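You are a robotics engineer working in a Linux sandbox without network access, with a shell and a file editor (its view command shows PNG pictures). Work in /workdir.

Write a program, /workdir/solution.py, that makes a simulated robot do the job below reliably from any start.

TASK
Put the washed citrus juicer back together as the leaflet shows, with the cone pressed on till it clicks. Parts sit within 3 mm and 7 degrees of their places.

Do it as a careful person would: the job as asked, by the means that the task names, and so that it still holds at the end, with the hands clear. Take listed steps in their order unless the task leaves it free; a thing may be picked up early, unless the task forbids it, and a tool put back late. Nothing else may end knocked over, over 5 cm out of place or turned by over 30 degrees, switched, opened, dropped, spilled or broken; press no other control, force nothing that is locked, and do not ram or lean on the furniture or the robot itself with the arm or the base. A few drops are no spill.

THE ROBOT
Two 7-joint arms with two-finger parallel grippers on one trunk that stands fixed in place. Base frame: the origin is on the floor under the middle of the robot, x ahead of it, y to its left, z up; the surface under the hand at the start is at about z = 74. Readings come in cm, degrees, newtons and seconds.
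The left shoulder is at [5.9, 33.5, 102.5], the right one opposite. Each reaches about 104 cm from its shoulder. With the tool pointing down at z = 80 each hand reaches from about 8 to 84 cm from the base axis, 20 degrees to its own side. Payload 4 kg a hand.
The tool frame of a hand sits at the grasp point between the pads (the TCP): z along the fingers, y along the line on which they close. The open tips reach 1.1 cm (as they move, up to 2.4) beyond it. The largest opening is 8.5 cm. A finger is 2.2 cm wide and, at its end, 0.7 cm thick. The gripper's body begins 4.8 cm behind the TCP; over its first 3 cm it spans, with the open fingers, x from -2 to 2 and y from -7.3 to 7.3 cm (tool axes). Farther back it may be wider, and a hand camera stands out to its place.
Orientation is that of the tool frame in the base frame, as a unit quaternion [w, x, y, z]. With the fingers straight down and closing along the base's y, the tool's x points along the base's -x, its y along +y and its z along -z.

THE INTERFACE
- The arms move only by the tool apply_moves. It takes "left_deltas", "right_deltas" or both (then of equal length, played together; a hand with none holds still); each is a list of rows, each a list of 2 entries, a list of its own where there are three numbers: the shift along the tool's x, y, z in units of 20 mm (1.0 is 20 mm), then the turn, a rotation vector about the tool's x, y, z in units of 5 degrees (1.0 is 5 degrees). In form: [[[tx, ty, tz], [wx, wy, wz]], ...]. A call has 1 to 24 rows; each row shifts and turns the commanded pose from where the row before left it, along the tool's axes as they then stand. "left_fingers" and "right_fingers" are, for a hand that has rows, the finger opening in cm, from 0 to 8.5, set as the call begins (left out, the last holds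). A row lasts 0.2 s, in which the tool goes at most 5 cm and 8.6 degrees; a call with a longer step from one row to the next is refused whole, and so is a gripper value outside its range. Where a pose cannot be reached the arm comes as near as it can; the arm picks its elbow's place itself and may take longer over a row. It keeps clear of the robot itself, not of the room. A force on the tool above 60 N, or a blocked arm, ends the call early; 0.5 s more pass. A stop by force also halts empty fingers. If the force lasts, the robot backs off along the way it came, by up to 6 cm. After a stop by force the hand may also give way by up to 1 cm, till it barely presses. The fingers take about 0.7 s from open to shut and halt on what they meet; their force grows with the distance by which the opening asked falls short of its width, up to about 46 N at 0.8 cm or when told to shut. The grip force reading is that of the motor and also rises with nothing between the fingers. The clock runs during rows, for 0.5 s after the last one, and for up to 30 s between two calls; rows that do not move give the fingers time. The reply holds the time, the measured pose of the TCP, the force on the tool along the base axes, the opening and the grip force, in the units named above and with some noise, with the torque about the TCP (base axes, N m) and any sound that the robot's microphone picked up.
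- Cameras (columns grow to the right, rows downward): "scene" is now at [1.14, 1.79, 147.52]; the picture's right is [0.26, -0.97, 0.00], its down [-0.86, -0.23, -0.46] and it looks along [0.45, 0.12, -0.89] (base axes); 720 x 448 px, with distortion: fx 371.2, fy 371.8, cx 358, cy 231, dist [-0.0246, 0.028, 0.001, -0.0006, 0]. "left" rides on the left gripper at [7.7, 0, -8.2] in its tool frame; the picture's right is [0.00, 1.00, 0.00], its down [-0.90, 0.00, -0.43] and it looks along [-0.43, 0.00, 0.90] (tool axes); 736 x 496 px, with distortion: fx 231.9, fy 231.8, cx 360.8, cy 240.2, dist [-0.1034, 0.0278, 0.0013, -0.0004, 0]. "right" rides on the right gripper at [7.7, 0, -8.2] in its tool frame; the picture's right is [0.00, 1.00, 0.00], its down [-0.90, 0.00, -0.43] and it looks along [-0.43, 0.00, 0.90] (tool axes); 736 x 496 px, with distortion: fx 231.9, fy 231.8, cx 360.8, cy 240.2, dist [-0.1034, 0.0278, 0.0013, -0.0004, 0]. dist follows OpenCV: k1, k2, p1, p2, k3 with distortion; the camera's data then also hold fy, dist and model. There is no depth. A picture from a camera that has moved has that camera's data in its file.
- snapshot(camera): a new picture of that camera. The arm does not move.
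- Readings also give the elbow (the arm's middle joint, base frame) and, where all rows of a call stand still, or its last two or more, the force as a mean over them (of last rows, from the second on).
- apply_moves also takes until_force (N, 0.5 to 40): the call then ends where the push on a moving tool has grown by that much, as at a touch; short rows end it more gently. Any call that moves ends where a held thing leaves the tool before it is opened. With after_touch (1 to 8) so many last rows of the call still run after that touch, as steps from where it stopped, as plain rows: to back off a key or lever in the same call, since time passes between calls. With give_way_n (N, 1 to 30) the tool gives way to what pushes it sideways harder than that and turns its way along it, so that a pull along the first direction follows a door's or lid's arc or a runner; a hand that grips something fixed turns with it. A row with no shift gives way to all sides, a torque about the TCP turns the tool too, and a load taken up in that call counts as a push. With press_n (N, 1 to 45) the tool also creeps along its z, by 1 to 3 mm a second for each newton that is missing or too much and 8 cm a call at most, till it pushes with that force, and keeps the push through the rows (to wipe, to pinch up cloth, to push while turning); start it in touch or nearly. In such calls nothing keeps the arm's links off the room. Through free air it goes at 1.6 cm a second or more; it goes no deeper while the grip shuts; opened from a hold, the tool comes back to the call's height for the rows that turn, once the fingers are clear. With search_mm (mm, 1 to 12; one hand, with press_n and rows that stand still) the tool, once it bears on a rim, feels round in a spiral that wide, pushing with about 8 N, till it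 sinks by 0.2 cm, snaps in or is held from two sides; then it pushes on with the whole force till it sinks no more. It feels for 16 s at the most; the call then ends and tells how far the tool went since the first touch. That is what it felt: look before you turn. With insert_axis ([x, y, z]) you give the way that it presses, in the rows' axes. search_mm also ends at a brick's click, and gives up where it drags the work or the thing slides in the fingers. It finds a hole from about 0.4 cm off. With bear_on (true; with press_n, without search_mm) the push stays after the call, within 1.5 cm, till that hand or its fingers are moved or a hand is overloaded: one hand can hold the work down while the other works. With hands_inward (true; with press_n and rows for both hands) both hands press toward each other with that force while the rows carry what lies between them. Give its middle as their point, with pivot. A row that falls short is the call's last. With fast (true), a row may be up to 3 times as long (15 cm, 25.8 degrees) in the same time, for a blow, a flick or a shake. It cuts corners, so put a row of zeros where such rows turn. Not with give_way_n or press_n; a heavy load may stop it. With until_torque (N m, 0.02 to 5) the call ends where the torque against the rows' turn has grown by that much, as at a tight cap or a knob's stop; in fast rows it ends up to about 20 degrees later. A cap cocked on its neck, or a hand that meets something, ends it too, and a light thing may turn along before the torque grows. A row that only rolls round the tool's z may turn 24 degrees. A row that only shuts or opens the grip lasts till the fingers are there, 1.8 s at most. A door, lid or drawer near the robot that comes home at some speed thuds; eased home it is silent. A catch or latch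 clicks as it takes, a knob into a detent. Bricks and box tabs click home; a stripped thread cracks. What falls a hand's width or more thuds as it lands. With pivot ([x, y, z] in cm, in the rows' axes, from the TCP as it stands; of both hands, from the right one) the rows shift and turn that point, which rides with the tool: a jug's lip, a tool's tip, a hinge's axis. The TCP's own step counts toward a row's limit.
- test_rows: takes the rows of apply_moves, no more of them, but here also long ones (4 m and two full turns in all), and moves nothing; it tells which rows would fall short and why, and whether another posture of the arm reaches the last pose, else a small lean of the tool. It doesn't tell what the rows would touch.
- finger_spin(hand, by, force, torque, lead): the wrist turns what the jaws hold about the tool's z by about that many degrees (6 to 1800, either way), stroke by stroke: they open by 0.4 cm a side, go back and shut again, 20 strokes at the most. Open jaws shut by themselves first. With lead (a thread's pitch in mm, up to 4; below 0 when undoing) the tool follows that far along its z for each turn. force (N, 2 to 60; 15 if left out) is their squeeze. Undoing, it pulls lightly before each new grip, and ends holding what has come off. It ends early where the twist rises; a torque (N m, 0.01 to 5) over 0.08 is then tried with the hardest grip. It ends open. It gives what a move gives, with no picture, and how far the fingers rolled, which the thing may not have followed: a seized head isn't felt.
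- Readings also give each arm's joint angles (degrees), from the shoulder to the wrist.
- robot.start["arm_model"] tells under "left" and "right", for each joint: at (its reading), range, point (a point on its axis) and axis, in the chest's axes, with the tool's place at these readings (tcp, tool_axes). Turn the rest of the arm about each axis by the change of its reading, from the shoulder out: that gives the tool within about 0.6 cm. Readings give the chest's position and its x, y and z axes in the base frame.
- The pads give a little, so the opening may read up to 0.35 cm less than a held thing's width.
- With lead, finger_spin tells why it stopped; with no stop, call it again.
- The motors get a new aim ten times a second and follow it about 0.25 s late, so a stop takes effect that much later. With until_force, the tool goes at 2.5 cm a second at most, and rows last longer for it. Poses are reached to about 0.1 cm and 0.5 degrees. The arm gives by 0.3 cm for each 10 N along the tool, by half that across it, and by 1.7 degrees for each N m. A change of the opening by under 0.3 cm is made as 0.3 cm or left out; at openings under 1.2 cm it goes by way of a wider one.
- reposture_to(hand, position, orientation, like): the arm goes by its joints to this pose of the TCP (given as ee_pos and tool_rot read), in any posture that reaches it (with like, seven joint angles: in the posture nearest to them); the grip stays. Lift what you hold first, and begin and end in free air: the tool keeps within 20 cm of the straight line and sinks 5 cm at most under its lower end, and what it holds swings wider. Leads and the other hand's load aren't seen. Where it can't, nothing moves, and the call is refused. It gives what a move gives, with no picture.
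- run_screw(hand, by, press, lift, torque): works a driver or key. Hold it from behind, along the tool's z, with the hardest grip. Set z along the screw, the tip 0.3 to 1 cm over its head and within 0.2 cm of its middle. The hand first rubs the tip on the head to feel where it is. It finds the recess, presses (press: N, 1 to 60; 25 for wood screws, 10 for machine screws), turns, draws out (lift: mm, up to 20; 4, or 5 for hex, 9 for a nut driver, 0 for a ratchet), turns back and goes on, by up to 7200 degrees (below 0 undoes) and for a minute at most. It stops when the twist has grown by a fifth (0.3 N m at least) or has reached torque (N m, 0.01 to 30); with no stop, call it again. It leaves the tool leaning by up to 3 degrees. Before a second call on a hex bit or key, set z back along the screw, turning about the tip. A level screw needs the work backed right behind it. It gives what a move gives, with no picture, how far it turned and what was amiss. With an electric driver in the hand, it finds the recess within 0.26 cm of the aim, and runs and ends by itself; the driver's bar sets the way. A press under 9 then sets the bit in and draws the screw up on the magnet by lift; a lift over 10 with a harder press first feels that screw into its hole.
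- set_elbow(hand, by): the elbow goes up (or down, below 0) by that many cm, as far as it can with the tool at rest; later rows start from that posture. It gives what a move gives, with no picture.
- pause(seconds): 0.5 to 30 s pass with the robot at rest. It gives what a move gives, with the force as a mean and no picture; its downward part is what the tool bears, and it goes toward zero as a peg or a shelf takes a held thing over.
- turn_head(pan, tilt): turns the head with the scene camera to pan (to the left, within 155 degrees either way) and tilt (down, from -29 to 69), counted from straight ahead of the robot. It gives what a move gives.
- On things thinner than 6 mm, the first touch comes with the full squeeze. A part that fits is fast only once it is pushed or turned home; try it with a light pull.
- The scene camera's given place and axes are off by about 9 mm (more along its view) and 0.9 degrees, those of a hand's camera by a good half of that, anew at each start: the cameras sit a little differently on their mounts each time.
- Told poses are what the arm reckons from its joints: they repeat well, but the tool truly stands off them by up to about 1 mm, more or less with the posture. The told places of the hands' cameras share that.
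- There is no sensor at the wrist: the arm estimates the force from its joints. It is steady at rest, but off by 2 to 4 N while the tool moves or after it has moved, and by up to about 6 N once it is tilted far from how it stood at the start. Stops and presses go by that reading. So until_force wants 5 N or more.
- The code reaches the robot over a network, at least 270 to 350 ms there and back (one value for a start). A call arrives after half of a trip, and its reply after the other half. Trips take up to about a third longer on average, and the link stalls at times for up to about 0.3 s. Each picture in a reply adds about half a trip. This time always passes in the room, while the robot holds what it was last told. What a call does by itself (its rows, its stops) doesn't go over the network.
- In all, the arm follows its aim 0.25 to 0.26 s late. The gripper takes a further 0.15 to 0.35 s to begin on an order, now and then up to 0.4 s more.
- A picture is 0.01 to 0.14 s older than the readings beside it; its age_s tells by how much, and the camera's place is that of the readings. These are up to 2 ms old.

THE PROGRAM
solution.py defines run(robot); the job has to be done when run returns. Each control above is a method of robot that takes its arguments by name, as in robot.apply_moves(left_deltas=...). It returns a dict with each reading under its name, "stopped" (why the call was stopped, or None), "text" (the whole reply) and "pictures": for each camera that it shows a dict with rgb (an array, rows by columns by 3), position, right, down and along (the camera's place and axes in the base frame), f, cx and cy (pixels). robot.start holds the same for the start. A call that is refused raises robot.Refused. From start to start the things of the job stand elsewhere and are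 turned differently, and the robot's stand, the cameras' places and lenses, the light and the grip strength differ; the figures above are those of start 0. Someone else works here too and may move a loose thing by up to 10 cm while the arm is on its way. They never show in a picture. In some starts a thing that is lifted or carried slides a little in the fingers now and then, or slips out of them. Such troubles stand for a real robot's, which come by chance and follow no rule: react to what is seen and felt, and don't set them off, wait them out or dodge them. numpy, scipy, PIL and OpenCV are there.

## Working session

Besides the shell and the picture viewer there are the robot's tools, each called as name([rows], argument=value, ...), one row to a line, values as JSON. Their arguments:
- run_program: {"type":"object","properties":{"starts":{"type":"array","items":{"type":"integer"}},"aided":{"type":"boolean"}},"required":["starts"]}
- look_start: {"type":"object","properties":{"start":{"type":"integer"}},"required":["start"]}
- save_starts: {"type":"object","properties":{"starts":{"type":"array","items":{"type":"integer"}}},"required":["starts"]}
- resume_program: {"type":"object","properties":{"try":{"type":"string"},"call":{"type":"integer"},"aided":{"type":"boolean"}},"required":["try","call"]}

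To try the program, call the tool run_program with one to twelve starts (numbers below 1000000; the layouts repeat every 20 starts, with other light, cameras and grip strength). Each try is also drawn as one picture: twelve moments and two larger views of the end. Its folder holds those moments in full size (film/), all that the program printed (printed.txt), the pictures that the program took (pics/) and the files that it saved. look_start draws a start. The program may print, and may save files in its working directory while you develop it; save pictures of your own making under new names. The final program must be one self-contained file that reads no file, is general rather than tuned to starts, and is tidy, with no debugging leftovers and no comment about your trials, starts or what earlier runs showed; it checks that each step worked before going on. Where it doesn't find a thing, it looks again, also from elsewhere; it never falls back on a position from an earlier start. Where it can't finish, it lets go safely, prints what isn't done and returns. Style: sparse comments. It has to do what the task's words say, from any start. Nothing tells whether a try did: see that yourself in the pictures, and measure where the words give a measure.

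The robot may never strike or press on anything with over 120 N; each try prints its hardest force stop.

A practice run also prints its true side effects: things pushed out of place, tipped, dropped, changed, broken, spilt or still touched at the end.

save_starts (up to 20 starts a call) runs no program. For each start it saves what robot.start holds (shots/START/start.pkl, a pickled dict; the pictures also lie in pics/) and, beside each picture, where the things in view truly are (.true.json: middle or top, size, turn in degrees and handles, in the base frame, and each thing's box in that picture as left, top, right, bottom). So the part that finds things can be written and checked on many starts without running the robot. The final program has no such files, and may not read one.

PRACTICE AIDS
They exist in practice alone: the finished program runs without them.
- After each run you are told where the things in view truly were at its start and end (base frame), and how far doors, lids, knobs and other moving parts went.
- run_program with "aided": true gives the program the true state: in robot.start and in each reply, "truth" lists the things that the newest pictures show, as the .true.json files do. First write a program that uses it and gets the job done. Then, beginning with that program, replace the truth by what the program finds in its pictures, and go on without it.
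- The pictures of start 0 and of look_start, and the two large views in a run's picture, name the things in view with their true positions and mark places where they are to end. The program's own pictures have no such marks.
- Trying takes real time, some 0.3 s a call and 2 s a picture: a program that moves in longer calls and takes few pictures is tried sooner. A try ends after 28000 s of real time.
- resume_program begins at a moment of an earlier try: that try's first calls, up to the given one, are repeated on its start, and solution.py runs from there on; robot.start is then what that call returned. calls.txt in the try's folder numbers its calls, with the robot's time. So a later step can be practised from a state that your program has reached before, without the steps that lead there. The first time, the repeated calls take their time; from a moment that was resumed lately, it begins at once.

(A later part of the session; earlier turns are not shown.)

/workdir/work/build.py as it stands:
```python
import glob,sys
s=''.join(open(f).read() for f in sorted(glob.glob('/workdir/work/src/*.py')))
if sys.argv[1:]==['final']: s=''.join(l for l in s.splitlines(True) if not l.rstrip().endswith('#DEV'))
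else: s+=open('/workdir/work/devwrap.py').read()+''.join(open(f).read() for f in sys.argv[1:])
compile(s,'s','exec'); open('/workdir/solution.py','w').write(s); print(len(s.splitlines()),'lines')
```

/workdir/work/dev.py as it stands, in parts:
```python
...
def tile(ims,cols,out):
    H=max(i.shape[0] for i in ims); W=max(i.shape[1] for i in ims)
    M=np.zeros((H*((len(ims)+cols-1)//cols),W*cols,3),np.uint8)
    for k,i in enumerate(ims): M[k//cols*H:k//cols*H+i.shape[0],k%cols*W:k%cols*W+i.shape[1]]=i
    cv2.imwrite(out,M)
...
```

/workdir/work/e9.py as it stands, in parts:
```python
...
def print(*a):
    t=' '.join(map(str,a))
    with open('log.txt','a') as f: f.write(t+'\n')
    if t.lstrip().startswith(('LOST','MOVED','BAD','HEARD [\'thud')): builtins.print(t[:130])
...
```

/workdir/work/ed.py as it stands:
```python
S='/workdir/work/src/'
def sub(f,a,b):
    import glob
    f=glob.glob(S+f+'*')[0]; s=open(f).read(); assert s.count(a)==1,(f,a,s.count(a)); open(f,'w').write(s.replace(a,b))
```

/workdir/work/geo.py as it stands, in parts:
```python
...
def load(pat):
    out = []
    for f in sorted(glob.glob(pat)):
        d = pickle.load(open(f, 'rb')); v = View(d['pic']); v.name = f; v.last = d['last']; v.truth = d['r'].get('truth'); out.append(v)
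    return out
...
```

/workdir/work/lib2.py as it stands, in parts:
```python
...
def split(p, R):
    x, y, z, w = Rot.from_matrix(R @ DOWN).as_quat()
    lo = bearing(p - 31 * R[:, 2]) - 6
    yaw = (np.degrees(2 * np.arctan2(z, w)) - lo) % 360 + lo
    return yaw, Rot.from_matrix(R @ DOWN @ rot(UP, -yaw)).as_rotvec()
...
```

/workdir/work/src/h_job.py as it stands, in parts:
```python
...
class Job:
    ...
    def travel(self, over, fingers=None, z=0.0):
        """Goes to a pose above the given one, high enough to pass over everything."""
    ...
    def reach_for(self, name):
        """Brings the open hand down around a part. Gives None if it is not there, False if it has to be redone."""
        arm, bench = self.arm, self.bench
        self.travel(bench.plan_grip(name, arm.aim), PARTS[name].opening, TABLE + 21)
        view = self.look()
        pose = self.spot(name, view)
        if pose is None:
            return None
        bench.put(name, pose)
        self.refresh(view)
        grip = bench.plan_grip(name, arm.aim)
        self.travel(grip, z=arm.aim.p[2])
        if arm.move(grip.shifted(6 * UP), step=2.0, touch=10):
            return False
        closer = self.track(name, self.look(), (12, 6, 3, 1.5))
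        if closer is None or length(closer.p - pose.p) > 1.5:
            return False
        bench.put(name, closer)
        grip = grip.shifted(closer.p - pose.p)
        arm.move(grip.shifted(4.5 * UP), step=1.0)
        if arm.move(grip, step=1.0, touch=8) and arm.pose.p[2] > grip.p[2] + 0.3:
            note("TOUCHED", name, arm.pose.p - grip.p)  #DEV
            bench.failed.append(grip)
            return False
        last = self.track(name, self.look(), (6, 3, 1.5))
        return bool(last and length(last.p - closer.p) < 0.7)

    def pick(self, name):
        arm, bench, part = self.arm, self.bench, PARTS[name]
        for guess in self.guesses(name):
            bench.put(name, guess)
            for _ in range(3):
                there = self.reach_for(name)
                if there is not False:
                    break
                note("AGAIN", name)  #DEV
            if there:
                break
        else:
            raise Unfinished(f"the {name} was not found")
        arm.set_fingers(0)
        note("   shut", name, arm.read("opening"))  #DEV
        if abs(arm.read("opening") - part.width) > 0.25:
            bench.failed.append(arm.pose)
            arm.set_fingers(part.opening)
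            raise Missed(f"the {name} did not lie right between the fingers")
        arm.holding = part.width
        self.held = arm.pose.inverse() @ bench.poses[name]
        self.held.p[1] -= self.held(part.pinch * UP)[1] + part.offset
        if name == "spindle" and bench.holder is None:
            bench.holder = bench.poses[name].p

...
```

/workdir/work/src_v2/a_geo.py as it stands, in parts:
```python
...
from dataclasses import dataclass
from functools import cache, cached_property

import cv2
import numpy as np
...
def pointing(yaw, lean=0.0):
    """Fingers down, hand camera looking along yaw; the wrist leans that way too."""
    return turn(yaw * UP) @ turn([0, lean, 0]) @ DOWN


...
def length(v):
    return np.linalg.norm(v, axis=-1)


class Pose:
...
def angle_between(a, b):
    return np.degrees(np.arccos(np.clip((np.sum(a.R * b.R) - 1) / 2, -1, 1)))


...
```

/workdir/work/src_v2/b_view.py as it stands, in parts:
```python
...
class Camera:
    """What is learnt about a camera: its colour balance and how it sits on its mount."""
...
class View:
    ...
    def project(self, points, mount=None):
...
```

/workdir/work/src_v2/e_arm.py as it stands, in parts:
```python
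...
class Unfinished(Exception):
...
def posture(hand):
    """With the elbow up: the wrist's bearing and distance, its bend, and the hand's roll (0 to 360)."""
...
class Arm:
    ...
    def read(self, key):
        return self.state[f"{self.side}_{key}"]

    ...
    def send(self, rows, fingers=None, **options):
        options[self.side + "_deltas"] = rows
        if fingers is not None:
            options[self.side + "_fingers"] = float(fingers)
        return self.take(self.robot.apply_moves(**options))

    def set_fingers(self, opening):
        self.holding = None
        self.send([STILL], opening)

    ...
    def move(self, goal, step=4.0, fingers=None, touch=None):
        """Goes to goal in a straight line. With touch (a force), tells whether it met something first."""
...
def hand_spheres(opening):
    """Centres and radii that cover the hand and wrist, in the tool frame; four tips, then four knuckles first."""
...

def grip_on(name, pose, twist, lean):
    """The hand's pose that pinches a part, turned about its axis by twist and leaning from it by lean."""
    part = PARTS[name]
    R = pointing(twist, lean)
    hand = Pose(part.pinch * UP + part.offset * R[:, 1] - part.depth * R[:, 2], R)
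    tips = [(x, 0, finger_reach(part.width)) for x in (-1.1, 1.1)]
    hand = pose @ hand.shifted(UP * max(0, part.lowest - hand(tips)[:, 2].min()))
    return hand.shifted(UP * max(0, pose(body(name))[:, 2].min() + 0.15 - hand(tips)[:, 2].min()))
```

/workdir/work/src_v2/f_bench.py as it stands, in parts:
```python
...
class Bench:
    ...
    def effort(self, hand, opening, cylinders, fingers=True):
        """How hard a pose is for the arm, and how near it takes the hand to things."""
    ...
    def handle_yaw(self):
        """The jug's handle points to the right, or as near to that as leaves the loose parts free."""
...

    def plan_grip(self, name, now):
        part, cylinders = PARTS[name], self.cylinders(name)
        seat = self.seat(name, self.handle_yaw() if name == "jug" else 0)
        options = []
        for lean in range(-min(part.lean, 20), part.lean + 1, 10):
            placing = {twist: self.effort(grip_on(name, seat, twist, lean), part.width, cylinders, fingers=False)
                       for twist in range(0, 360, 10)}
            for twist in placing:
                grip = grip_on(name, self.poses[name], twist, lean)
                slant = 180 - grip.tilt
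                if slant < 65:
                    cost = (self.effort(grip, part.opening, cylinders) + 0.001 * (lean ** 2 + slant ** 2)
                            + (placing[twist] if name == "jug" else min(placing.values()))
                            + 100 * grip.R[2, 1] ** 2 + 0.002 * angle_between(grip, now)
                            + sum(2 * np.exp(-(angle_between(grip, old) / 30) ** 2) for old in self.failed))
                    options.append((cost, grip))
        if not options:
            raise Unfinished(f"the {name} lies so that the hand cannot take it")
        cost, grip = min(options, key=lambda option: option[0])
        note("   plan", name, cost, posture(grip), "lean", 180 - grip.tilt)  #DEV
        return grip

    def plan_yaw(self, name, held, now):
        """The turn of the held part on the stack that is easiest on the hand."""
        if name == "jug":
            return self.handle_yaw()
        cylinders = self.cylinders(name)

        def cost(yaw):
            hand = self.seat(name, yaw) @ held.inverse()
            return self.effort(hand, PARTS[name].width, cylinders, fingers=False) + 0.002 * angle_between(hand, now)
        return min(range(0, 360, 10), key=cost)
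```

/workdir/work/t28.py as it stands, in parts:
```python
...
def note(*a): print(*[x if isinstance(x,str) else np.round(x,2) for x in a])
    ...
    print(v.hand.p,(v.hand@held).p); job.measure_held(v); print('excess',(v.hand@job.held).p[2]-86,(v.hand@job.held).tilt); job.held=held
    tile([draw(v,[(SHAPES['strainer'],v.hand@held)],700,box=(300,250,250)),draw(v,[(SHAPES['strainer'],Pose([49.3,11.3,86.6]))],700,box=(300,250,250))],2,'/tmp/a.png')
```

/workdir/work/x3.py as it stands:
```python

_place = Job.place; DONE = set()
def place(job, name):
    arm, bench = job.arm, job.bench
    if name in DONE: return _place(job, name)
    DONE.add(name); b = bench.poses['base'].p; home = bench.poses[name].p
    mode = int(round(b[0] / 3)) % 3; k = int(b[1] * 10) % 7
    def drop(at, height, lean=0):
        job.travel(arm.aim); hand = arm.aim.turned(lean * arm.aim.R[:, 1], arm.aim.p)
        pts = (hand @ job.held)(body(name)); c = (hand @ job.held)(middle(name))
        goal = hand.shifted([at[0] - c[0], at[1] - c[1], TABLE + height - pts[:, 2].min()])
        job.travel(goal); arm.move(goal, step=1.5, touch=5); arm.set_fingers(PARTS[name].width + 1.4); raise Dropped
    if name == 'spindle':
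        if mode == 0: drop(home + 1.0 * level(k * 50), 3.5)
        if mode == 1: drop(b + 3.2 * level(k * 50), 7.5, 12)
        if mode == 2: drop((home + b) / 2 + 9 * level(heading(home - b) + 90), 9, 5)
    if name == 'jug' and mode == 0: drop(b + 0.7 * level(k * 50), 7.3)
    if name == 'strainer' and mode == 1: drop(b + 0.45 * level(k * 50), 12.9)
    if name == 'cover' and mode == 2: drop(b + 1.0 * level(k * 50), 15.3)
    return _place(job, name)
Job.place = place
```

```bash
cd /workdir && cat > /tmp/e5.py <<'EOF'
exec(open('/workdir/work/ed.py').read())
sub('e','''def grip_on(name, pose, twist, lean):
    """The hand's pose that pinches a part, turned about its axis by twist and leaning from it by lean."""
    part = PARTS[name]
    R = pointing(twist, lean)
    hand = Pose(part.pinch * UP + part.offset''','''def grip_on(name, pose, twist, lean, along=0.0):
    """The hand's pose that pinches a part: turned about its axis, leaning from it and shifted along it."""
    part = PARTS[name]
    R = pointing(twist, lean)
    hand = Pose((part.pinch + along) * UP + part.offset''')
s=open(S+'f_bench.py').read()
a=s.index('    def plan_grip'); b=s.index('    def plan_yaw')
s=s[:a]+'''    def plan_grip(self, name, now):
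        """The easiest grip that also lets the part be placed, and the opening to come down with."""
        part, pose, cylinders = PARTS[name], self.poses[name], self.cylinders(name)
        seat = self.seat(name, self.handle_yaw() if name == "jug" else 0)
        lying = name == "spindle" and pose.tilt > 45
        opening = part.width + 1.0 if lying else part.opening
        options = []
        for lean, along in product(range(-min(part.lean, 20), part.lean + 1, 10), (0, -1.1, 1.9) if lying else (0,)):
            placing = {twist: self.effort(grip_on(name, seat, twist, lean, along), part.width, cylinders, False)
                       for twist in range(0, 360, 10)}
            for twist in placing:
                grip = grip_on(name, pose, twist, lean, along)
                slant = 180 - grip.tilt
                if slant < 65:
                    tried = sum(np.exp(-(angle_between(grip, old) / 30) ** 2 - length((grip.p - old.p)[:2]) ** 2 / 2)
                                for old in self.failed)
                    cost = (self.effort(grip, opening, cylinders) + 0.001 * (lean ** 2 + slant ** 2)
                            + (placing[twist] if name == "jug" else min(placing.values())) + 0.1 * abs(along)
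                            + 100 * grip.R[2, 1] ** 2 + 0.002 * angle_between(grip, now) + 3 * tried)
                    options.append((cost, grip))
        if not options:
            raise Unfinished(f"the {name} lies so that the hand cannot take it")
        cost, grip = min(options, key=lambda option: option[0])
        note("   plan", name, cost, posture(grip), "lean", 180 - grip.tilt)  #DEV
        return grip, opening

'''+s[b:]
open(S+'f_bench.py','w').write(s)
sub('a','from functools import cache, cached_property\n','from functools import cache, cached_property\nfrom itertools import product\n')
sub('h','self.travel(bench.plan_grip(name, arm.aim), PARTS[name].opening, TABLE + 21)','self.travel(*bench.plan_grip(name, arm.aim), TABLE + 21)')
sub('h','''        grip = bench.plan_grip(name, arm.aim)
        self.travel(grip, z=arm.aim.p[2])''','''        grip, _ = bench.plan_grip(name, arm.aim)
        self.travel(grip, z=arm.aim.p[2])''')
sub('h','''            bench.failed.append(arm.pose)
            arm.set_fingers(part.opening)''','''            bench.failed.append(arm.pose)
            arm.set_fingers(opening)''')
sub('h','''        arm.set_fingers(0)
        note("   shut"''','''        opening = arm.read("opening")
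        arm.set_fingers(0)
        note("   shut"''')
EOF
python /tmp/e5.py && python work/build.py work/x3.py
```

```text
1281 lines
```

run_program(starts=[45,50,57,59], aided=true)

```text
start 45: the program ran to its end; ended at 477 s after 259 calls; force stops 0; side effects: none; picture: runs/026_start45/film.png
truly, at the start (base frame, cm): juicer motor base middle [44.6, 8.4, 77.9], turned 151.0 degrees; drive spindle middle [42.0, 23.9, 78.8], turned -126.0 degrees; juice jug middle [36.5, -12.5, 77.4], turned 3.0 degrees; pulp strainer middle [56.5, 30.3, 75.5], turned -103.0 degrees; dust cover middle [58.4, -12.4, 77.8], turned -89.0 degrees; reamer cone middle [29.6, 31.8, 76.6], turned -81.0 degrees; spindle holder middle [42.0, 23.9, 75.0], turned -126.0 degrees; leaflet middle [77.5, 13.9, 87.3], turned -90.0 degrees; ice pack middle [39.5, -46.5, 75.1], turned -90.0 degrees; short divider middle [52.3, -55.0, 77.4], turned -90.0 degrees; long divider middle [56.4, -55.0, 77.4], turned -90.0 degrees
truly, at the end (base frame, cm): juicer motor base middle [44.6, 8.4, 77.9], turned 151.0 degrees; drive spindle middle [44.6, 8.4, 84.6], turned -89.0 degrees; juice jug middle [44.7, 7.1, 83.6], turned -91.0 degrees; pulp strainer middle [44.6, 8.3, 87.5], turned -103.0 degrees; dust cover middle [44.6, 8.3, 91.2], turned -89.0 degrees; reamer cone middle [44.6, 8.4, 89.3], turned -80.0 degrees; ice pack middle [39.5, -46.5, 75.1], turned -90.0 degrees; spindle holder middle [42.0, 23.9, 75.0], turned -126.0 degrees; dressing pot middle [40.5, -56.0, 76.0], turned -90.0 degrees; short divider middle [52.3, -55.0, 77.4], turned -90.0 degrees; long divider middle [56.4, -55.0, 77.4], turned -90.0 degrees; peg rack middle [54.5, -55.0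, 75.5], turned -90.0 degrees
DROPPED spindle [42.48 22.99 82.76] 
TOUCHED spindle [0.12 -0.01 0.52]
AGAIN spindle
TOUCHED spindle [-0.15 0.05 0.54]
AGAIN spindle
AGAIN spindle
HUNT spindle
DROPPED jug [44.95 7.78 92.32] 
HUNT jug
MISSED jug the jug sits off the axis
MISSED jug the jug sits off the axis

start 50: the program ran to its end; ended at 391 s after 198 calls; force stops 0; side effects: none; picture: runs/026_start50/film.png
truly, at the start (base frame, cm): juicer motor base middle [52.0, 20.0, 77.9], turned -113.0 degrees; drive spindle middle [37.0, 24.3, 78.8], turned -58.0 degrees; juice jug middle [36.8, -2.6, 77.4], turned -111.0 degrees; pulp strainer middle [54.5, 39.3, 75.5], turned 173.0 degrees; dust cover middle [57.9, -10.1, 77.8], turned -90.0 degrees; reamer cone middle [31.7, 34.8, 76.6], turned 51.0 degrees; spindle holder middle [37.0, 24.3, 75.0], turned -58.0 degrees; leaflet middle [79.0, 13.3, 87.3], turned -98.0 degrees; ice pack middle [39.5, -41.5, 75.1], turned -90.0 degrees; short divider middle [52.3, -50.0, 77.4], turned -90.0 degrees; dish cloth middle [53.9, 80.1, 91.5], its own corners [[69.4, 64.2, 91.5], [69.7, 94.5, 91.5], [39.3, 95.3, 91.5], [39.1, 65.1, 91.5]], 100% lying open; long divider middle [56.4, -50.0, 77.4], turned -90.0 degrees
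truly, at the end (base frame, cm): juicer motor base middle [52.0, 20.0, 77.9], turned -112.0 degrees; drive spindle middle [52.0, 20.0, 84.6], turned -50.0 degrees; juice jug middle [52.1, 18.6, 83.6], turned -90.0 degrees; pulp strainer middle [52.2, 20.0, 87.5], turned 176.0 degrees; dust cover middle [52.2, 20.0, 91.2], turned -85.0 degrees; reamer cone middle [52.0, 20.0, 89.3], turned 51.0 degrees; dressing pot middle [40.5, -51.0, 76.0], turned -90.0 degrees; spindle holder middle [37.0, 24.3, 75.0], turned -58.0 degrees; ice pack middle [39.5, -41.5, 75.1], turned -90.0 degrees; short divider middle [52.3, -50.0, 77.4], turned -90.0 degrees; long divider middle [56.4, -50.0, 77.4], turned -90.0 degrees; peg rack middle [54.5, -50.0, 75.5], turned -90.0 degrees; lunch box middle [49.5, -70.5, 77.0], turned -90.0 degrees
DROPPED spindle [42.22 13.64 88.11] thud
HUNT spindle
TOUCHED strainer [0.09 0.53 4.46]
AGAIN strainer
TOUCHED strainer [0.05 0.14 3.02]
AGAIN strainer
DROPPED cover [55.53 -0.69 102.02] snapthud

start 57: the program ran to its end; ended at 442 s after 220 calls; force stops 0; side effects: none; picture: runs/026_start57/film.png
truly, at the start (base frame, cm): juicer motor base middle [47.2, 19.2, 77.9], turned -156.0 degrees; drive spindle middle [30.9, 33.7, 78.8], turned -101.0 degrees; juice jug middle [32.6, -6.2, 77.4], turned -106.0 degrees; pulp strainer middle [46.7, 40.1, 75.5], turned -119.0 degrees; dust cover middle [50.7, -5.5, 77.8], turned 81.0 degrees; reamer cone middle [28.5, 17.2, 76.6], turned -143.0 degrees; leaflet middle [73.7, 9.2, 87.3], turned -96.0 degrees; spindle holder middle [30.9, 33.7, 75.0], turned -101.0 degrees; ice pack middle [34.5, -36.5, 75.1], turned -90.0 degrees; long divider middle [51.4, -45.0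, 77.4], turned -90.0 degrees; short divider middle [47.3, -45.0, 77.4], turned -90.0 degrees; peg rack middle [49.5, -45.0, 75.5], turned -90.0 degrees
truly, at the end (base frame, cm): juicer motor base middle [47.2, 19.2, 77.9], turned -156.0 degrees; drive spindle middle [47.2, 19.2, 84.6], turned -94.0 degrees; juice jug middle [47.2, 17.8, 83.6], turned -90.0 degrees; pulp strainer middle [47.2, 19.1, 87.5], turned -112.0 degrees; dust cover middle [47.2, 19.1, 91.2], turned 81.0 degrees; reamer cone middle [47.2, 19.2, 89.3], turned -143.0 degrees; dressing pot middle [35.5, -46.0, 76.0], turned -90.0 degrees; short divider middle [47.3, -45.0, 77.4], turned -90.0 degrees; spindle holder middle [30.9, 33.7, 75.0], turned -101.0 degrees; long divider middle [51.4, -45.0, 77.4], turned -90.0 degrees; ice pack middle [34.5, -36.5, 75.1], turned -90.0 degrees; peg rack middle [49.5, -45.0, 75.5], turned -90.0 degrees; lunch box middle [44.5, -65.5, 77.0], turned -90.0 degrees
DROPPED spindle [46.95 22.41 86.71] 
HUNT spindle
TOUCHED spindle [0.11 -0.06 1.47]
AGAIN spindle
AGAIN strainer
TOUCHED strainer [0.06 0.03 0.49]
AGAIN strainer
DROPPED strainer [53.51 18.14 90.97] 
HUNT strainer

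start 59: the program ran to its end; ended at 313 s after 127 calls; force stops 0; side effects: none; picture: runs/026_start59/film.png
truly, at the start (base frame, cm): juicer motor base middle [45.2, 9.1, 77.9], turned 87.0 degrees; drive spindle middle [30.6, 19.7, 78.8], turned -60.0 degrees; juice jug middle [28.4, -3.5, 77.4], turned -88.0 degrees; pulp strainer middle [54.6, 43.9, 75.5], turned 178.0 degrees; dust cover middle [45.8, -9.7, 77.8], turned -22.0 degrees; reamer cone middle [41.8, 30.1, 76.6], turned -37.0 degrees; leaflet middle [75.2, 10.2, 87.3], turned -92.0 degrees; spindle holder middle [30.6, 19.7, 75.0], turned -60.0 degrees; ice pack middle [34.5, -41.5, 75.1], turned -90.0 degrees; long divider middle [51.4, -50.0, 77.4], turned -90.0 degrees; short divider middle [47.3, -50.0, 77.4], turned -90.0 degrees; peg rack middle [49.5, -50.0, 75.5], turned -90.0 degrees; dressing pot middle [35.5, -51.0, 76.0], turned -90.0 degrees
truly, at the end (base frame, cm): juicer motor base middle [45.2, 9.1, 77.9], turned 87.0 degrees; drive spindle middle [25.9, 25.3, 74.9], turned 50.0 degrees; juice jug middle [28.4, -3.5, 77.4], turned -88.0 degrees; pulp strainer middle [54.6, 43.9, 75.5], turned 178.0 degrees; dust cover middle [45.8, -9.7, 77.8], turned -22.0 degrees; reamer cone middle [41.8, 30.1, 76.6], turned -37.0 degrees; dressing pot middle [35.5, -51.0, 76.0], turned -90.0 degrees; short divider middle [47.3, -50.0, 77.4], turned -90.0 degrees; ice pack middle [34.5, -41.5, 75.1], turned -90.0 degrees; spindle holder middle [30.5, 19.7, 75.0], turned -60.0 degrees; long divider middle [51.4, -50.0, 77.4], turned -90.0 degrees; peg rack middle [49.5, -50.0, 75.5], turned -90.0 degrees; lunch box middle [44.5, -70.5, 77.0], turned -90.0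 degrees
DROPPED spindle [30.93 18.87 82.60] 
HUNT spindle
TOUCHED spindle [-0.19 -0.11 0.38]
AGAIN spindle
SEARCH spindle
TOUCHED spindle [0.03 0.03 0.41]
AGAIN spindle
TOUCHED spindle [0.05 0.02 0.32]
AGAIN spindle
TOUCHED spindle [0.11 -0.05 0.39]
AGAIN spindle
TOUCHED spindle [0.04 -0.06 1.76]
AGAIN spindle
TOUCHED spindle [-0.04 0.04 0.54]
AGAIN spindle
TOUCHED spindle [0.07 -0.05 0.51]
AGAIN spindle
Stopped: the spindle was not found.
Not in place: spindle, jug, strainer, cone, cover.
The cone was not heard to click.
```

```bash
cd /workdir && grep -E "plan|TOUCHED|found|track|AGAIN" runs/026_start59/log.txt | cut -c1-150 | sed -n 5,40p; echo; grep -B6 -A1 "TOUCHED strainer" runs/026_start50/log.txt runs/021_start61/log.txt -h | cut -c1-150; python - <<'EOF'
exec(open('/workdir/work/dev.py').read())
for run in ('026_start59','026_start50'):
  for f in sorted(glob.glob(f'runs/{run}/snap*reach*')):
    d=pickle.load(open(f,'rb')); l=d['last']; n=int(f.split('snap_')[1][:2])
    if (run[-2:]=='59' and 12<n<24) or (run[-2:]=='50' and 24<n<34): print(run,n,l['left_ee_pos'],l['left_joint angles'],l['left_elbow'],l['left_wrist_force'])
EOF
```

```text
  8  66.5    plan spindle 0.35 [-30.30 35.23 44.62 180.25] lean 10.00
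 13  86.1    found spindle 0.89e[0.04 -0.09 -0.01]t90.0/90 0.77e[0.03 -0.08 -0.01]t90.0/90 0.44e[-10.69 -4.32 0.13]t84.2/90
 13  86.1    plan spindle 32.24 [5.38 28.65 40.77 294.41] lean 21.08
 14  95.8    track spindle 0.83 e[0.03 -0.09 0.01]t90.0/90
 14  95.8    plan spindle 32.13 [5.38 28.65 40.77 294.41] lean 21.08
 15 104.7    track spindle 0.80 e[-0.03 -0.15 -0.03]t90.2/90
 15 109.7 TOUCHED spindle [-0.19 -0.11 0.38]
 15 109.7 AGAIN spindle
 15 109.7    plan spindle 35.13 [5.38 28.65 40.77 294.41] lean 21.08
 16 113.6    track spindle 0.20 e[0.27 0.69 -0.01]t89.9/90
 21 136.9    found spindle 0.71e[0.02 0.12 -0.04]t90.8/90 0.59e[0.13 0.02 -0.05]t90.7/90 0.32e[-6.11 -5.03 2.35]t93.5/90
 21 136.9    plan spindle 37.18 [3.64 26.76 38.45 294.96] lean 20.36
 22 146.3    track spindle 0.48 e[0.07 -0.04 -0.03]t90.8/90
 22 146.3    plan spindle 37.08 [3.64 26.76 38.45 294.96] lean 20.36
 23 154.8    track spindle 0.62 e[0.02 -0.05 -0.07]t90.8/90
 23 159.8 TOUCHED spindle [0.03 0.03 0.41]
 23 159.8 AGAIN spindle
 23 159.8    plan spindle 40.08 [3.64 26.76 38.45 294.96] lean 20.36
 24 163.8    track spindle 0.63 e[0.04 0.00 -0.05]t90.9/90
 24 163.8    plan spindle 40.08 [3.64 26.76 38.45 294.96] lean 20.36
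 25 172.4    track spindle 0.70 e[0.00 -0.07 -0.09]t90.9/90
 25 177.6 TOUCHED spindle [0.05 0.02 0.32]
 25 177.6 AGAIN spindle
 25 177.6    plan spindle 43.08 [3.64 26.76 38.45 294.96] lean 20.36
 26 181.5    track spindle 0.70 e[0.10 -0.06 0.07]t90.7/90
 26 181.5    plan spindle 43.08 [3.64 26.76 38.45 294.96] lean 20.36
 27 190.3    track spindle 0.54 e[0.05 -0.11 0.03]t90.6/90
 27 195.4 TOUCHED spindle [0.11 -0.05 0.39]
 27 195.4 AGAIN spindle
 31 217.3    found spindle 0.78e[-0.08 -0.04 0.07]t91.8/90 0.66e[-0.09 -0.08 0.07]t88.5/90 0.54e[0.30 0.78 1.37]t114.6/90
 31 217.3    plan spindle 47.85 [12.04 24.12 35.90 275.18] lean 25.05
 32 228.9    track spindle 0.51 e[0.16 0.02 0.08]t91.9/90
 32 228.9    plan spindle 47.80 [12.04 24.12 35.90 275.18] lean 25.05
 33 238.2    track spindle 0.55 e[0.09 -0.10 -0.02]t91.9/90
 33 242.9 TOUCHED spindle [0.04 -0.06 1.76]
 33 242.9 AGAIN spindle

 23 195.7    off jug [0.08 -0.08]
 23 195.7    plan strainer 0.04 [-0.80 46.76 40.78 160.80] lean 0.00
 24 199.5    spot strainer 1.03 e[0.05 0.06 0.00]t0.0/0
 24 199.5    spot cone 0.67 e[-0.02 0.14 0.00]t0.0/0
 24 199.5    plan strainer 0.04 [-0.71 46.77 40.79 160.71] lean 0.00
 25 207.1    track strainer 0.96 e[0.03 0.05 -0.03]t0.5/0
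 25 210.5 TOUCHED strainer [0.09 0.53 4.46]
 25 210.5 AGAIN strainer
 25 210.5    plan strainer 0.26 [-1.49 49.08 42.47 181.92] lean 0.45
 26 213.9    spot strainer 1.04 e[0.01 0.08 0.00]t0.0/0
 26 213.9    spot cone 0.86 e[-0.06 0.11 0.00]t0.0/0
 26 213.9    plan strainer 0.20 [-1.14 49.06 42.53 181.14] lean 0.00
 27 221.6    track strainer 0.99 e[0.05 0.06 -0.00]t0.5/0
 27 225.4 TOUCHED strainer [0.05 0.14 3.02]
 27 225.4 AGAIN strainer
--
 15 126.2    off jug [0.02 -0.03]
 15 126.2    plan strainer 0.05 [2.56 40.63 36.50 167.44] lean 0.00
 16 129.8    spot strainer 1.01 e[-0.08 0.08 0.00]t0.0/0
 16 129.8    spot cone 0.52 e[0.71 -0.50 0.00]t0.0/0
 16 129.8    plan strainer 0.05 [2.62 40.61 36.48 167.38] lean 0.00
 17 137.5    track strainer 0.98 e[-0.06 0.04 -0.05]t0.5/0
 17 141.0 TOUCHED strainer [0.05 0.16 3.84]
 17 141.0 AGAIN strainer
026_start59 14 [26.48, 28.09, 95.06] [30.9, 6.5, 41.5, 125.4, -17.5, 68.5, -116.0] [10.8, 30.9, 144.21] [0.5, -3.0, 0.4]
026_start59 15 [26.39, 28.07, 82.6] [20.0, 26.8, 34.8, 136.1, -36.4, 47.0, -90.9] [24.3, 27.0, 139.9] [-0.3, -2.9, 0.6]
026_start59 16 [26.59, 28.22, 94.94] [29.9, 7.0, 40.9, 125.2, -17.5, 68.5, -115.2] [11.11, 30.79, 144.2] [-1.5, 0.0, -1.0]
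026_start59 22 [25.45, 27.11, 94.99] [69.7, 18.0, 93.0, 128.5, -26.7, 75.0, -98.0] [11.9, 20.71, 142.3] [-1.0, -1.4, 0.5]
026_start59 23 [25.4, 27.03, 82.41] [41.4, 36.8, 66.0, 139.6, -49.6, 59.5, -71.4] [25.89, 16.7, 135.79] [-2.3, -1.5, -0.6]
026_start50 25 [52.06, 32.99, 84.06] [8.6, 34.6, 12.7, 100.8, -9.6, 45.7, 28.2] [29.79, 30.01, 136.99] [-2.1, 0.7, -2.6]
026_start50 26 [54.52, 32.37, 95.0] [12.6, 28.9, 17.7, 87.4, -8.4, 65.0, 6.5] [26.1, 29.11, 139.22] [-1.8, 1.0, -2.1]
026_start50 27 [54.5, 32.54, 84.09] [11.3, 37.2, 16.5, 96.0, -12.8, 48.5, 10.5] [31.2, 28.61, 135.92] [-1.8, 0.8, -0.5]
026_start50 28 [47.68, 39.06, 95.12] [-10.1, 20.9, -3.3, 99.2, 2.6, 59.9, 95.8] [20.61, 36.1, 141.8] [-2.1, -0.9, -1.7]
026_start50 29 [47.65, 39.22, 84.11] [-9.5, 30.6, -1.7, 108.2, 2.1, 41.2, 96.5] [27.11, 37.1, 138.71] [-3.1, 2.0, -0.3]
026_start50 30 [47.6, 39.22, 78.13] [-9.4, 37.6, -1.6, 110.9, 2.9, 31.6, 95.7] [31.21, 37.68, 135.8] [-0.3, 0.3, 0.9]
```

View /workdir/runs/026_start59/film.png

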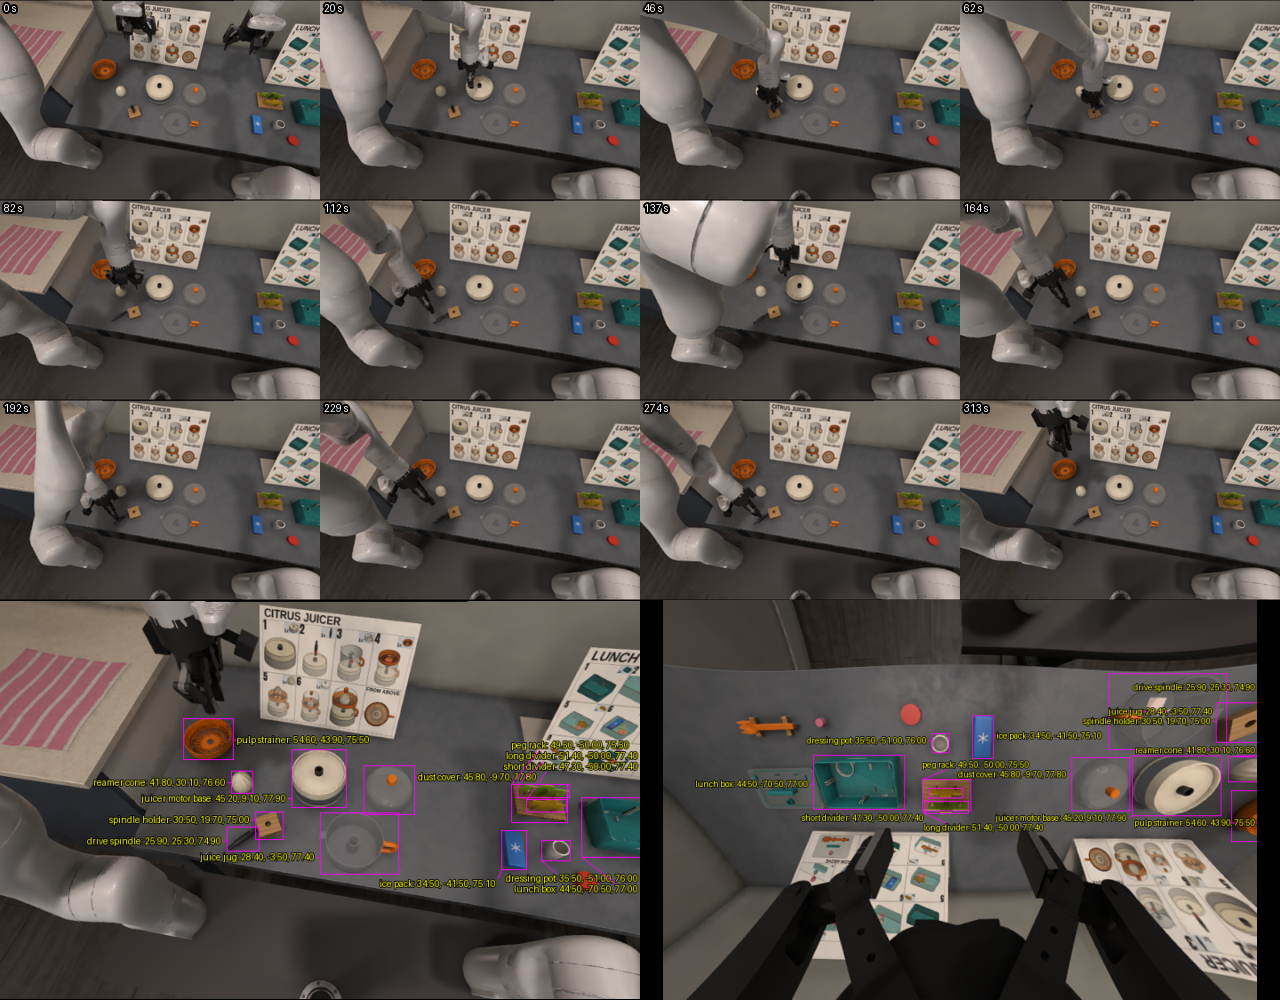

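```bash
cd /workdir && grep -nE " (207|208|209|210|211)\.[0-9] s" runs/026_start50/calls.txt; grep -nE " (137|138|139|140|141)\.[0-9] s" runs/021_start61/calls.txt; cat > solution.py <<'EOF'
def run(robot):
    r = robot.start
    print(r["text"][:900])
    S = [[0, 0, 0], [0, 0, 0]]
    robot.snapshot(camera="scene")
    for k in range(7):
        r = robot.apply_moves(left_deltas=[[[0, 0, 0.3], [0, 0, 0]], S, S], until_force=12)
        print(r["left_ee_pos"], r["left_wrist_force"], r["left_moment"], str(r["stopped"])[:20])
        if r["stopped"]: break
    s = robot.snapshot(camera="scene")
    robot.snapshot(camera="left")
EOF
```

```text
92:92 207.1 s apply_moves
93:93 207.4 s snapshot
94:94 209.0 s apply_moves
95:95 210.5 s apply_moves
63:63 137.5 s apply_moves
64:64 137.8 s snapshot
65:65 139.4 s apply_moves
66:66 141.0 s apply_moves
```

resume_program(try="026_start50", call=94, aided=true)

```text
start 50: the program ran to its end; ended at 212 s after 4 calls; force stops 0; side effects: none; picture: runs/027_start50/film.png
truly, at the start (base frame, cm): juicer motor base middle [52.0, 20.0, 77.9], turned -113.0 degrees; drive spindle middle [37.0, 24.3, 78.8], turned -58.0 degrees; juice jug middle [36.8, -2.6, 77.4], turned -111.0 degrees; pulp strainer middle [54.5, 39.3, 75.5], turned 173.0 degrees; dust cover middle [57.9, -10.1, 77.8], turned -90.0 degrees; reamer cone middle [31.7, 34.8, 76.6], turned 51.0 degrees; spindle holder middle [37.0, 24.3, 75.0], turned -58.0 degrees; leaflet middle [79.0, 13.3, 87.3], turned -98.0 degrees; ice pack middle [39.5, -41.5, 75.1], turned -90.0 degrees; short divider middle [52.3, -50.0, 77.4], turned -90.0 degrees; dish cloth middle [53.9, 80.1, 91.5], its own corners [[69.4, 64.2, 91.5], [69.7,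 94.5, 91.5], [39.3, 95.3, 91.5], [39.1, 65.1, 91.5]], 100% lying open; long divider middle [56.4, -50.0, 77.4], turned -90.0 degrees
truly, at the end (base frame, cm): juicer motor base middle [52.0, 20.0, 77.9], turned -113.0 degrees; drive spindle middle [52.0, 20.0, 84.6], turned -48.0 degrees; juice jug middle [51.9, 18.6, 83.6], turned -90.0 degrees; pulp strainer middle [54.5, 39.3, 75.5], turned 173.0 degrees; dust cover middle [57.9, -10.1, 77.8], turned -90.0 degrees; reamer cone middle [31.7, 34.8, 76.6], turned 51.0 degrees; spindle holder middle [37.0, 24.3, 75.0], turned -58.0 degrees; leaflet middle [79.0, 13.3, 87.3], turned -98.0 degrees; dressing pot middle [40.5, -51.0, 76.0], turned -90.0 degrees; ice pack middle [39.5, -41.5, 75.1], turned -90.0 degrees; short divider middle [52.3, -50.0, 77.4], turned -90.0 degrees; long divider middle [56.4, -50.0, 77.4], turned -90.0 degrees; peg rack middle [54.5, -50.0, 75.5], turned -90.0 degrees; lunch box middle [49.5, -70.5, 77.0], turned -90.0 degrees
t: 209.0
left_ee_pos: [52.24, 33.23, 83.01]
left_tool_rot: [0.005, 0.986, -0.169, 0.003]
left_wrist_force: [-0.5, 6.0, 7.2]
left_moment: [-0.76, -0.04, 0.1]
left_opening: 2.48
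left_grasp_force: 0.1
left_joint angles: [6.9, 35.7, 11.6, 101.2, -10.6, 43.9, 29.7]
left_elbow: [30.49, 30.62, 136.61]
right_ee_pos: [36.02, -47.99, 110.0]
right_tool_rot: [0.002, 0.0, 1.0, 0.0]
right_wrist_force: [1.1, 0.2, -0.3]
right_moment: [-0.06, -0.05, -0.27]
right_opening: 8.51
right_grasp_force: 0.1
right_joint angles: [-90.3, 26.4, -94.7, 91.9, 26.3, 90.3, 175.3]
right_elbow: [4.7, -51.08, 140.42]
left joints allow a turn about the tool's z of: [210.0, -250.0]
chest position: [-0.02, 0.01, 102.47]
chest axes: [[1.0, 0.0, 0.0001], [0.0, 1.0, -0.0001], [-0.0001, 0.0001, 1.0]]
head pan, tilt: [12.2, 59.5]
[52.25, 33.34, 82.5] [-1.7, 2.2, 1.3] [-0.35, -0.36, -0.01] stopped in row 3 (le
```

```bash
cd /workdir && python work/build.py && cat >> solution.py <<'EOF'

def run(robot):
    arm = Arm(robot, "left")
    along = np.array([0.62, 0.0, -0.78]); z = np.cross(along, [0, 1, 0]); z *= np.sign(z[0])
    z = np.array([0.62, 0, 0.0]) + np.array([0, 0, -0.2]); z /= length(z)
    y = np.array([0.0, 1, 0]); R = np.c_[np.cross(y, z), y, z]
    arm.move(Pose([50, 12, 112], pointing(0, -55)))
    out = []
    for o in (0, 2.5, 5, 8.5):
        arm.set_fingers(o); arm.send([STILL])
        out.append((arm.read("opening"), arm.pose.p, arm.pose.R, robot.snapshot(camera="scene")["pictures"]["scene"]))
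    pickle.dump(out, open("hand.pkl", "wb"))
EOF
```

```text
1260 lines
```

run_program(starts=[0], aided=true)

```text
start 0: the program ran to its end; ended at 16 s after 13 calls; force stops 0; side effects: none; picture: runs/028_start0/film.png
truly, at the start (base frame, cm): juicer motor base middle [46.3, 17.5, 77.9], turned -95.0 degrees; drive spindle middle [30.4, 25.8, 78.8], turned -85.0 degrees; juice jug middle [38.9, -18.1, 77.4], turned -88.0 degrees; pulp strainer middle [43.0, 37.1, 75.5], turned 1.0 degrees; dust cover middle [54.5, -0.4, 77.8], turned 89.0 degrees; reamer cone middle [45.4, 51.1, 76.6], turned 75.0 degrees; spindle holder middle [30.4, 25.8, 75.0], turned -85.0 degrees; leaflet middle [79.0, 18.2, 87.3], turned -90.0 degrees; ice pack middle [39.5, -36.5, 75.1], turned -90.0 degrees; short divider middle [52.3, -45.0, 77.4], turned -90.0 degrees; dressing pot middle [40.5, -46.0, 76.0], turned -90.0 degrees; long divider middle [56.4, -45.0, 77.4], turned -90.0 degrees; peg rack middle [54.5, -45.0, 75.5], turned -90.0 degrees
truly, at the end (base frame, cm): juicer motor base middle [46.3, 17.5, 77.9], turned -95.0 degrees; drive spindle middle [30.4, 25.8, 78.8], turned -85.0 degrees; juice jug middle [38.9, -18.1, 77.4], turned -88.0 degrees; pulp strainer middle [43.0, 37.1, 75.5], turned 1.0 degrees; dust cover middle [54.5, -0.4, 77.8], turned 89.0 degrees; reamer cone middle [45.4, 51.1, 76.6], turned 75.0 degrees; ice pack middle [39.5, -36.5, 75.1], turned -90.0 degrees; leaflet middle [79.0, 18.2, 87.3], turned -90.0 degrees; short divider middle [52.3, -45.0, 77.4], turned -90.0 degrees; dressing pot middle [40.5, -46.0, 76.0], turned -90.0 degrees; long divider middle [56.4, -45.0, 77.4], turned -90.0 degrees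; spindle holder middle [30.4, 25.8, 75.0], turned -85.0 degrees; peg rack middle [54.5, -45.0, 75.5], turned -90.0 degrees
```

```bash
cd /workdir && cat > work/t31.py <<'EOF'
exec(open('/workdir/work/dev.py').read())
ims=[]
for o,p,R,pic in pickle.load(open('runs/028_start0/hand.pkl','rb')):
    v=View(pic,Camera(pic)); h=Pose(p,R); s=32
    z,y=np.mgrid[4:-14:-1/s,-10:10:1/s]
    uv=v.project(h(np.stack([0*y,y,z],-1))).astype(np.float32)
    im=cv2.remap((255*(np.asarray(pic['rgb'])/255)**.55).astype(np.uint8)[...,::-1].copy(),uv,None,cv2.INTER_CUBIC)
    for k in range(-10,11,2): cv2.line(im,((k+10)*s,0),((k+10)*s,8),(0,255,255)); cv2.putText(im,str(k),((k+10)*s-6,22),0,.4,(0,255,255))
    for k in range(-14,5,2): cv2.line(im,(0,(4-k)*s),(8,(4-k)*s),(0,255,255)); cv2.putText(im,str(k),(10,(4-k)*s+4),0,.4,(0,255,255))
    for c,r in zip(*hand_spheres(o)):
        if abs(c[0])<1: cv2.circle(im,(int((c[1]+10)*s),int((4-c[2])*s)),int(r*s),(0,255,0),1,cv2.LINE_AA)
    ims.append(im)
tile(ims,2,'/tmp/a.png')
EOF
python work/t31.py
```

```text
(no output)
```

View /tmp/a.png

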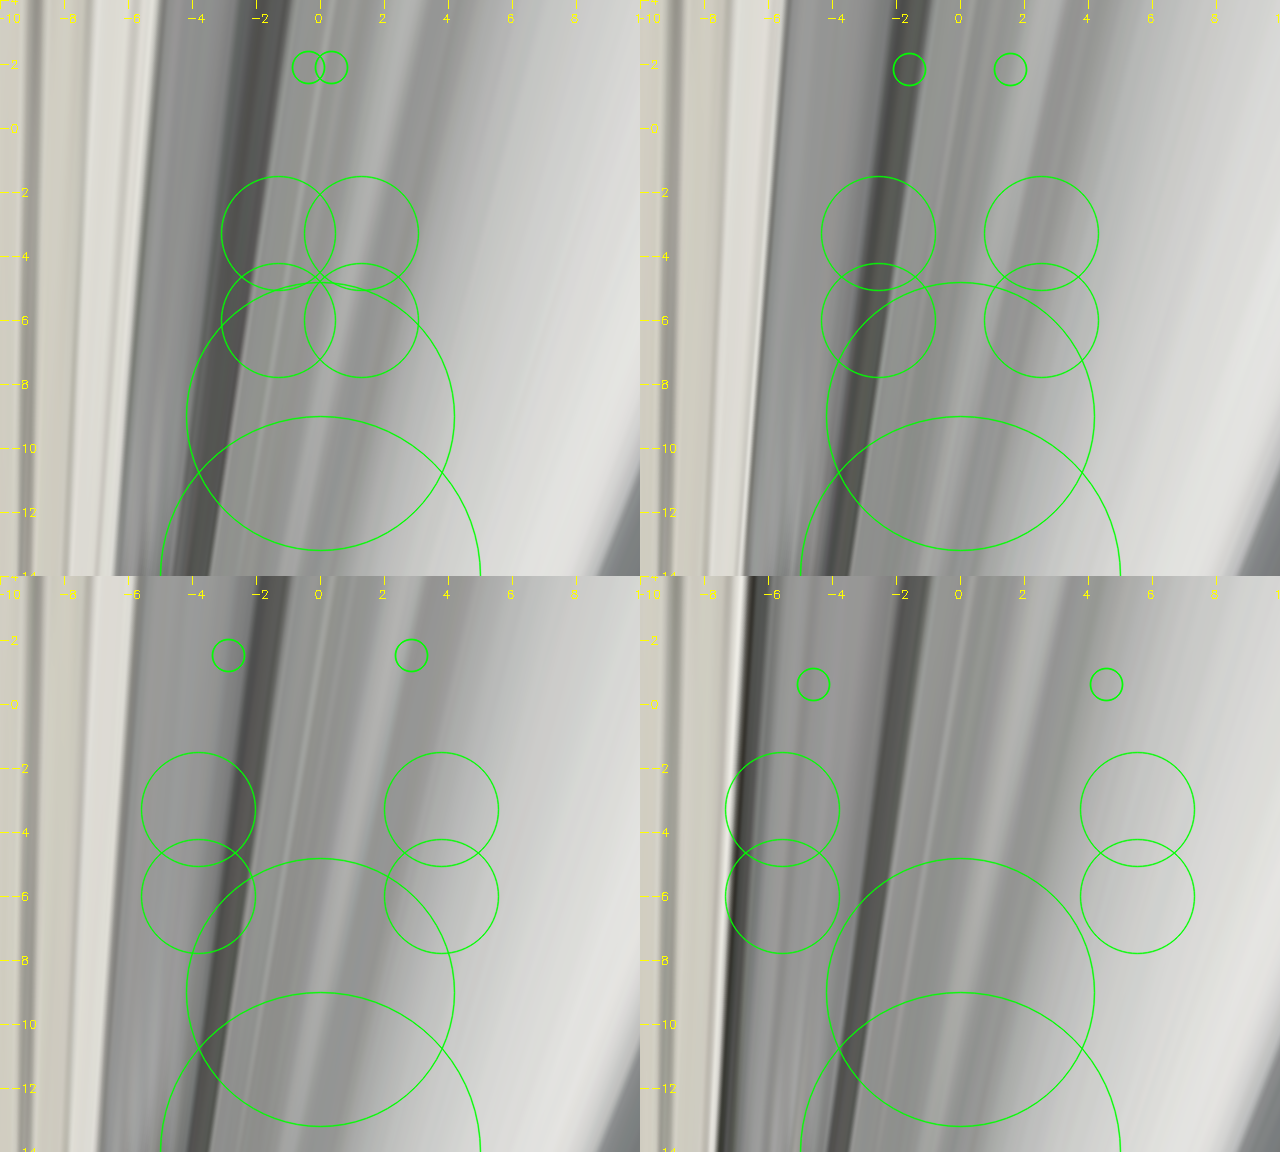

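```bash
cd /workdir && sed -i 's/Pose(\[50, 12, 112\], pointing(0, -55))/Pose([38, 5, 106], pointing(0, 20))/' solution.py && sed -i 's/028_start0/029_start0/' work/t31.py
```

```text
(no output)
```

run_program(starts=[0], aided=true)

```text
start 0: the program ran to its end; ended at 16 s after 13 calls; force stops 0; side effects: none; picture: runs/029_start0/film.png
truly, at the start (base frame, cm): juicer motor base middle [46.3, 17.5, 77.9], turned -95.0 degrees; drive spindle middle [30.4, 25.8, 78.8], turned -85.0 degrees; juice jug middle [38.9, -18.1, 77.4], turned -88.0 degrees; pulp strainer middle [43.0, 37.1, 75.5], turned 1.0 degrees; dust cover middle [54.5, -0.4, 77.8], turned 89.0 degrees; reamer cone middle [45.4, 51.1, 76.6], turned 75.0 degrees; spindle holder middle [30.4, 25.8, 75.0], turned -85.0 degrees; leaflet middle [79.0, 18.2, 87.3], turned -90.0 degrees; ice pack middle [39.5, -36.5, 75.1], turned -90.0 degrees; short divider middle [52.3, -45.0, 77.4], turned -90.0 degrees; dressing pot middle [40.5, -46.0, 76.0], turned -90.0 degrees; long divider middle [56.4, -45.0, 77.4], turned -90.0 degrees; peg rack middle [54.5, -45.0, 75.5], turned -90.0 degrees
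truly, at the end (base frame, cm): juicer motor base middle [46.3, 17.5, 77.9], turned -95.0 degrees; drive spindle middle [30.4, 25.8, 78.8], turned -85.0 degrees; juice jug middle [38.9, -18.1, 77.4], turned -88.0 degrees; pulp strainer middle [43.0, 37.1, 75.5], turned 1.0 degrees; dust cover middle [54.5, -0.4, 77.8], turned 89.0 degrees; reamer cone middle [45.4, 51.1, 76.6], turned 75.0 degrees; ice pack middle [39.5, -36.5, 75.1], turned -90.0 degrees; spindle holder middle [30.4, 25.8, 75.0], turned -85.0 degrees; short divider middle [52.3, -45.0, 77.4], turned -90.0 degrees; dressing pot middle [40.5, -46.0, 76.0], turned -90.0 degrees; long divider middle [56.4, -45.0, 77.4], turned -90.0 degrees; peg rack middle [54.5, -45.0, 75.5], turned -90.0 degrees
```

```bash
cd /workdir && python work/t31.py
```

```text
(no output)
```

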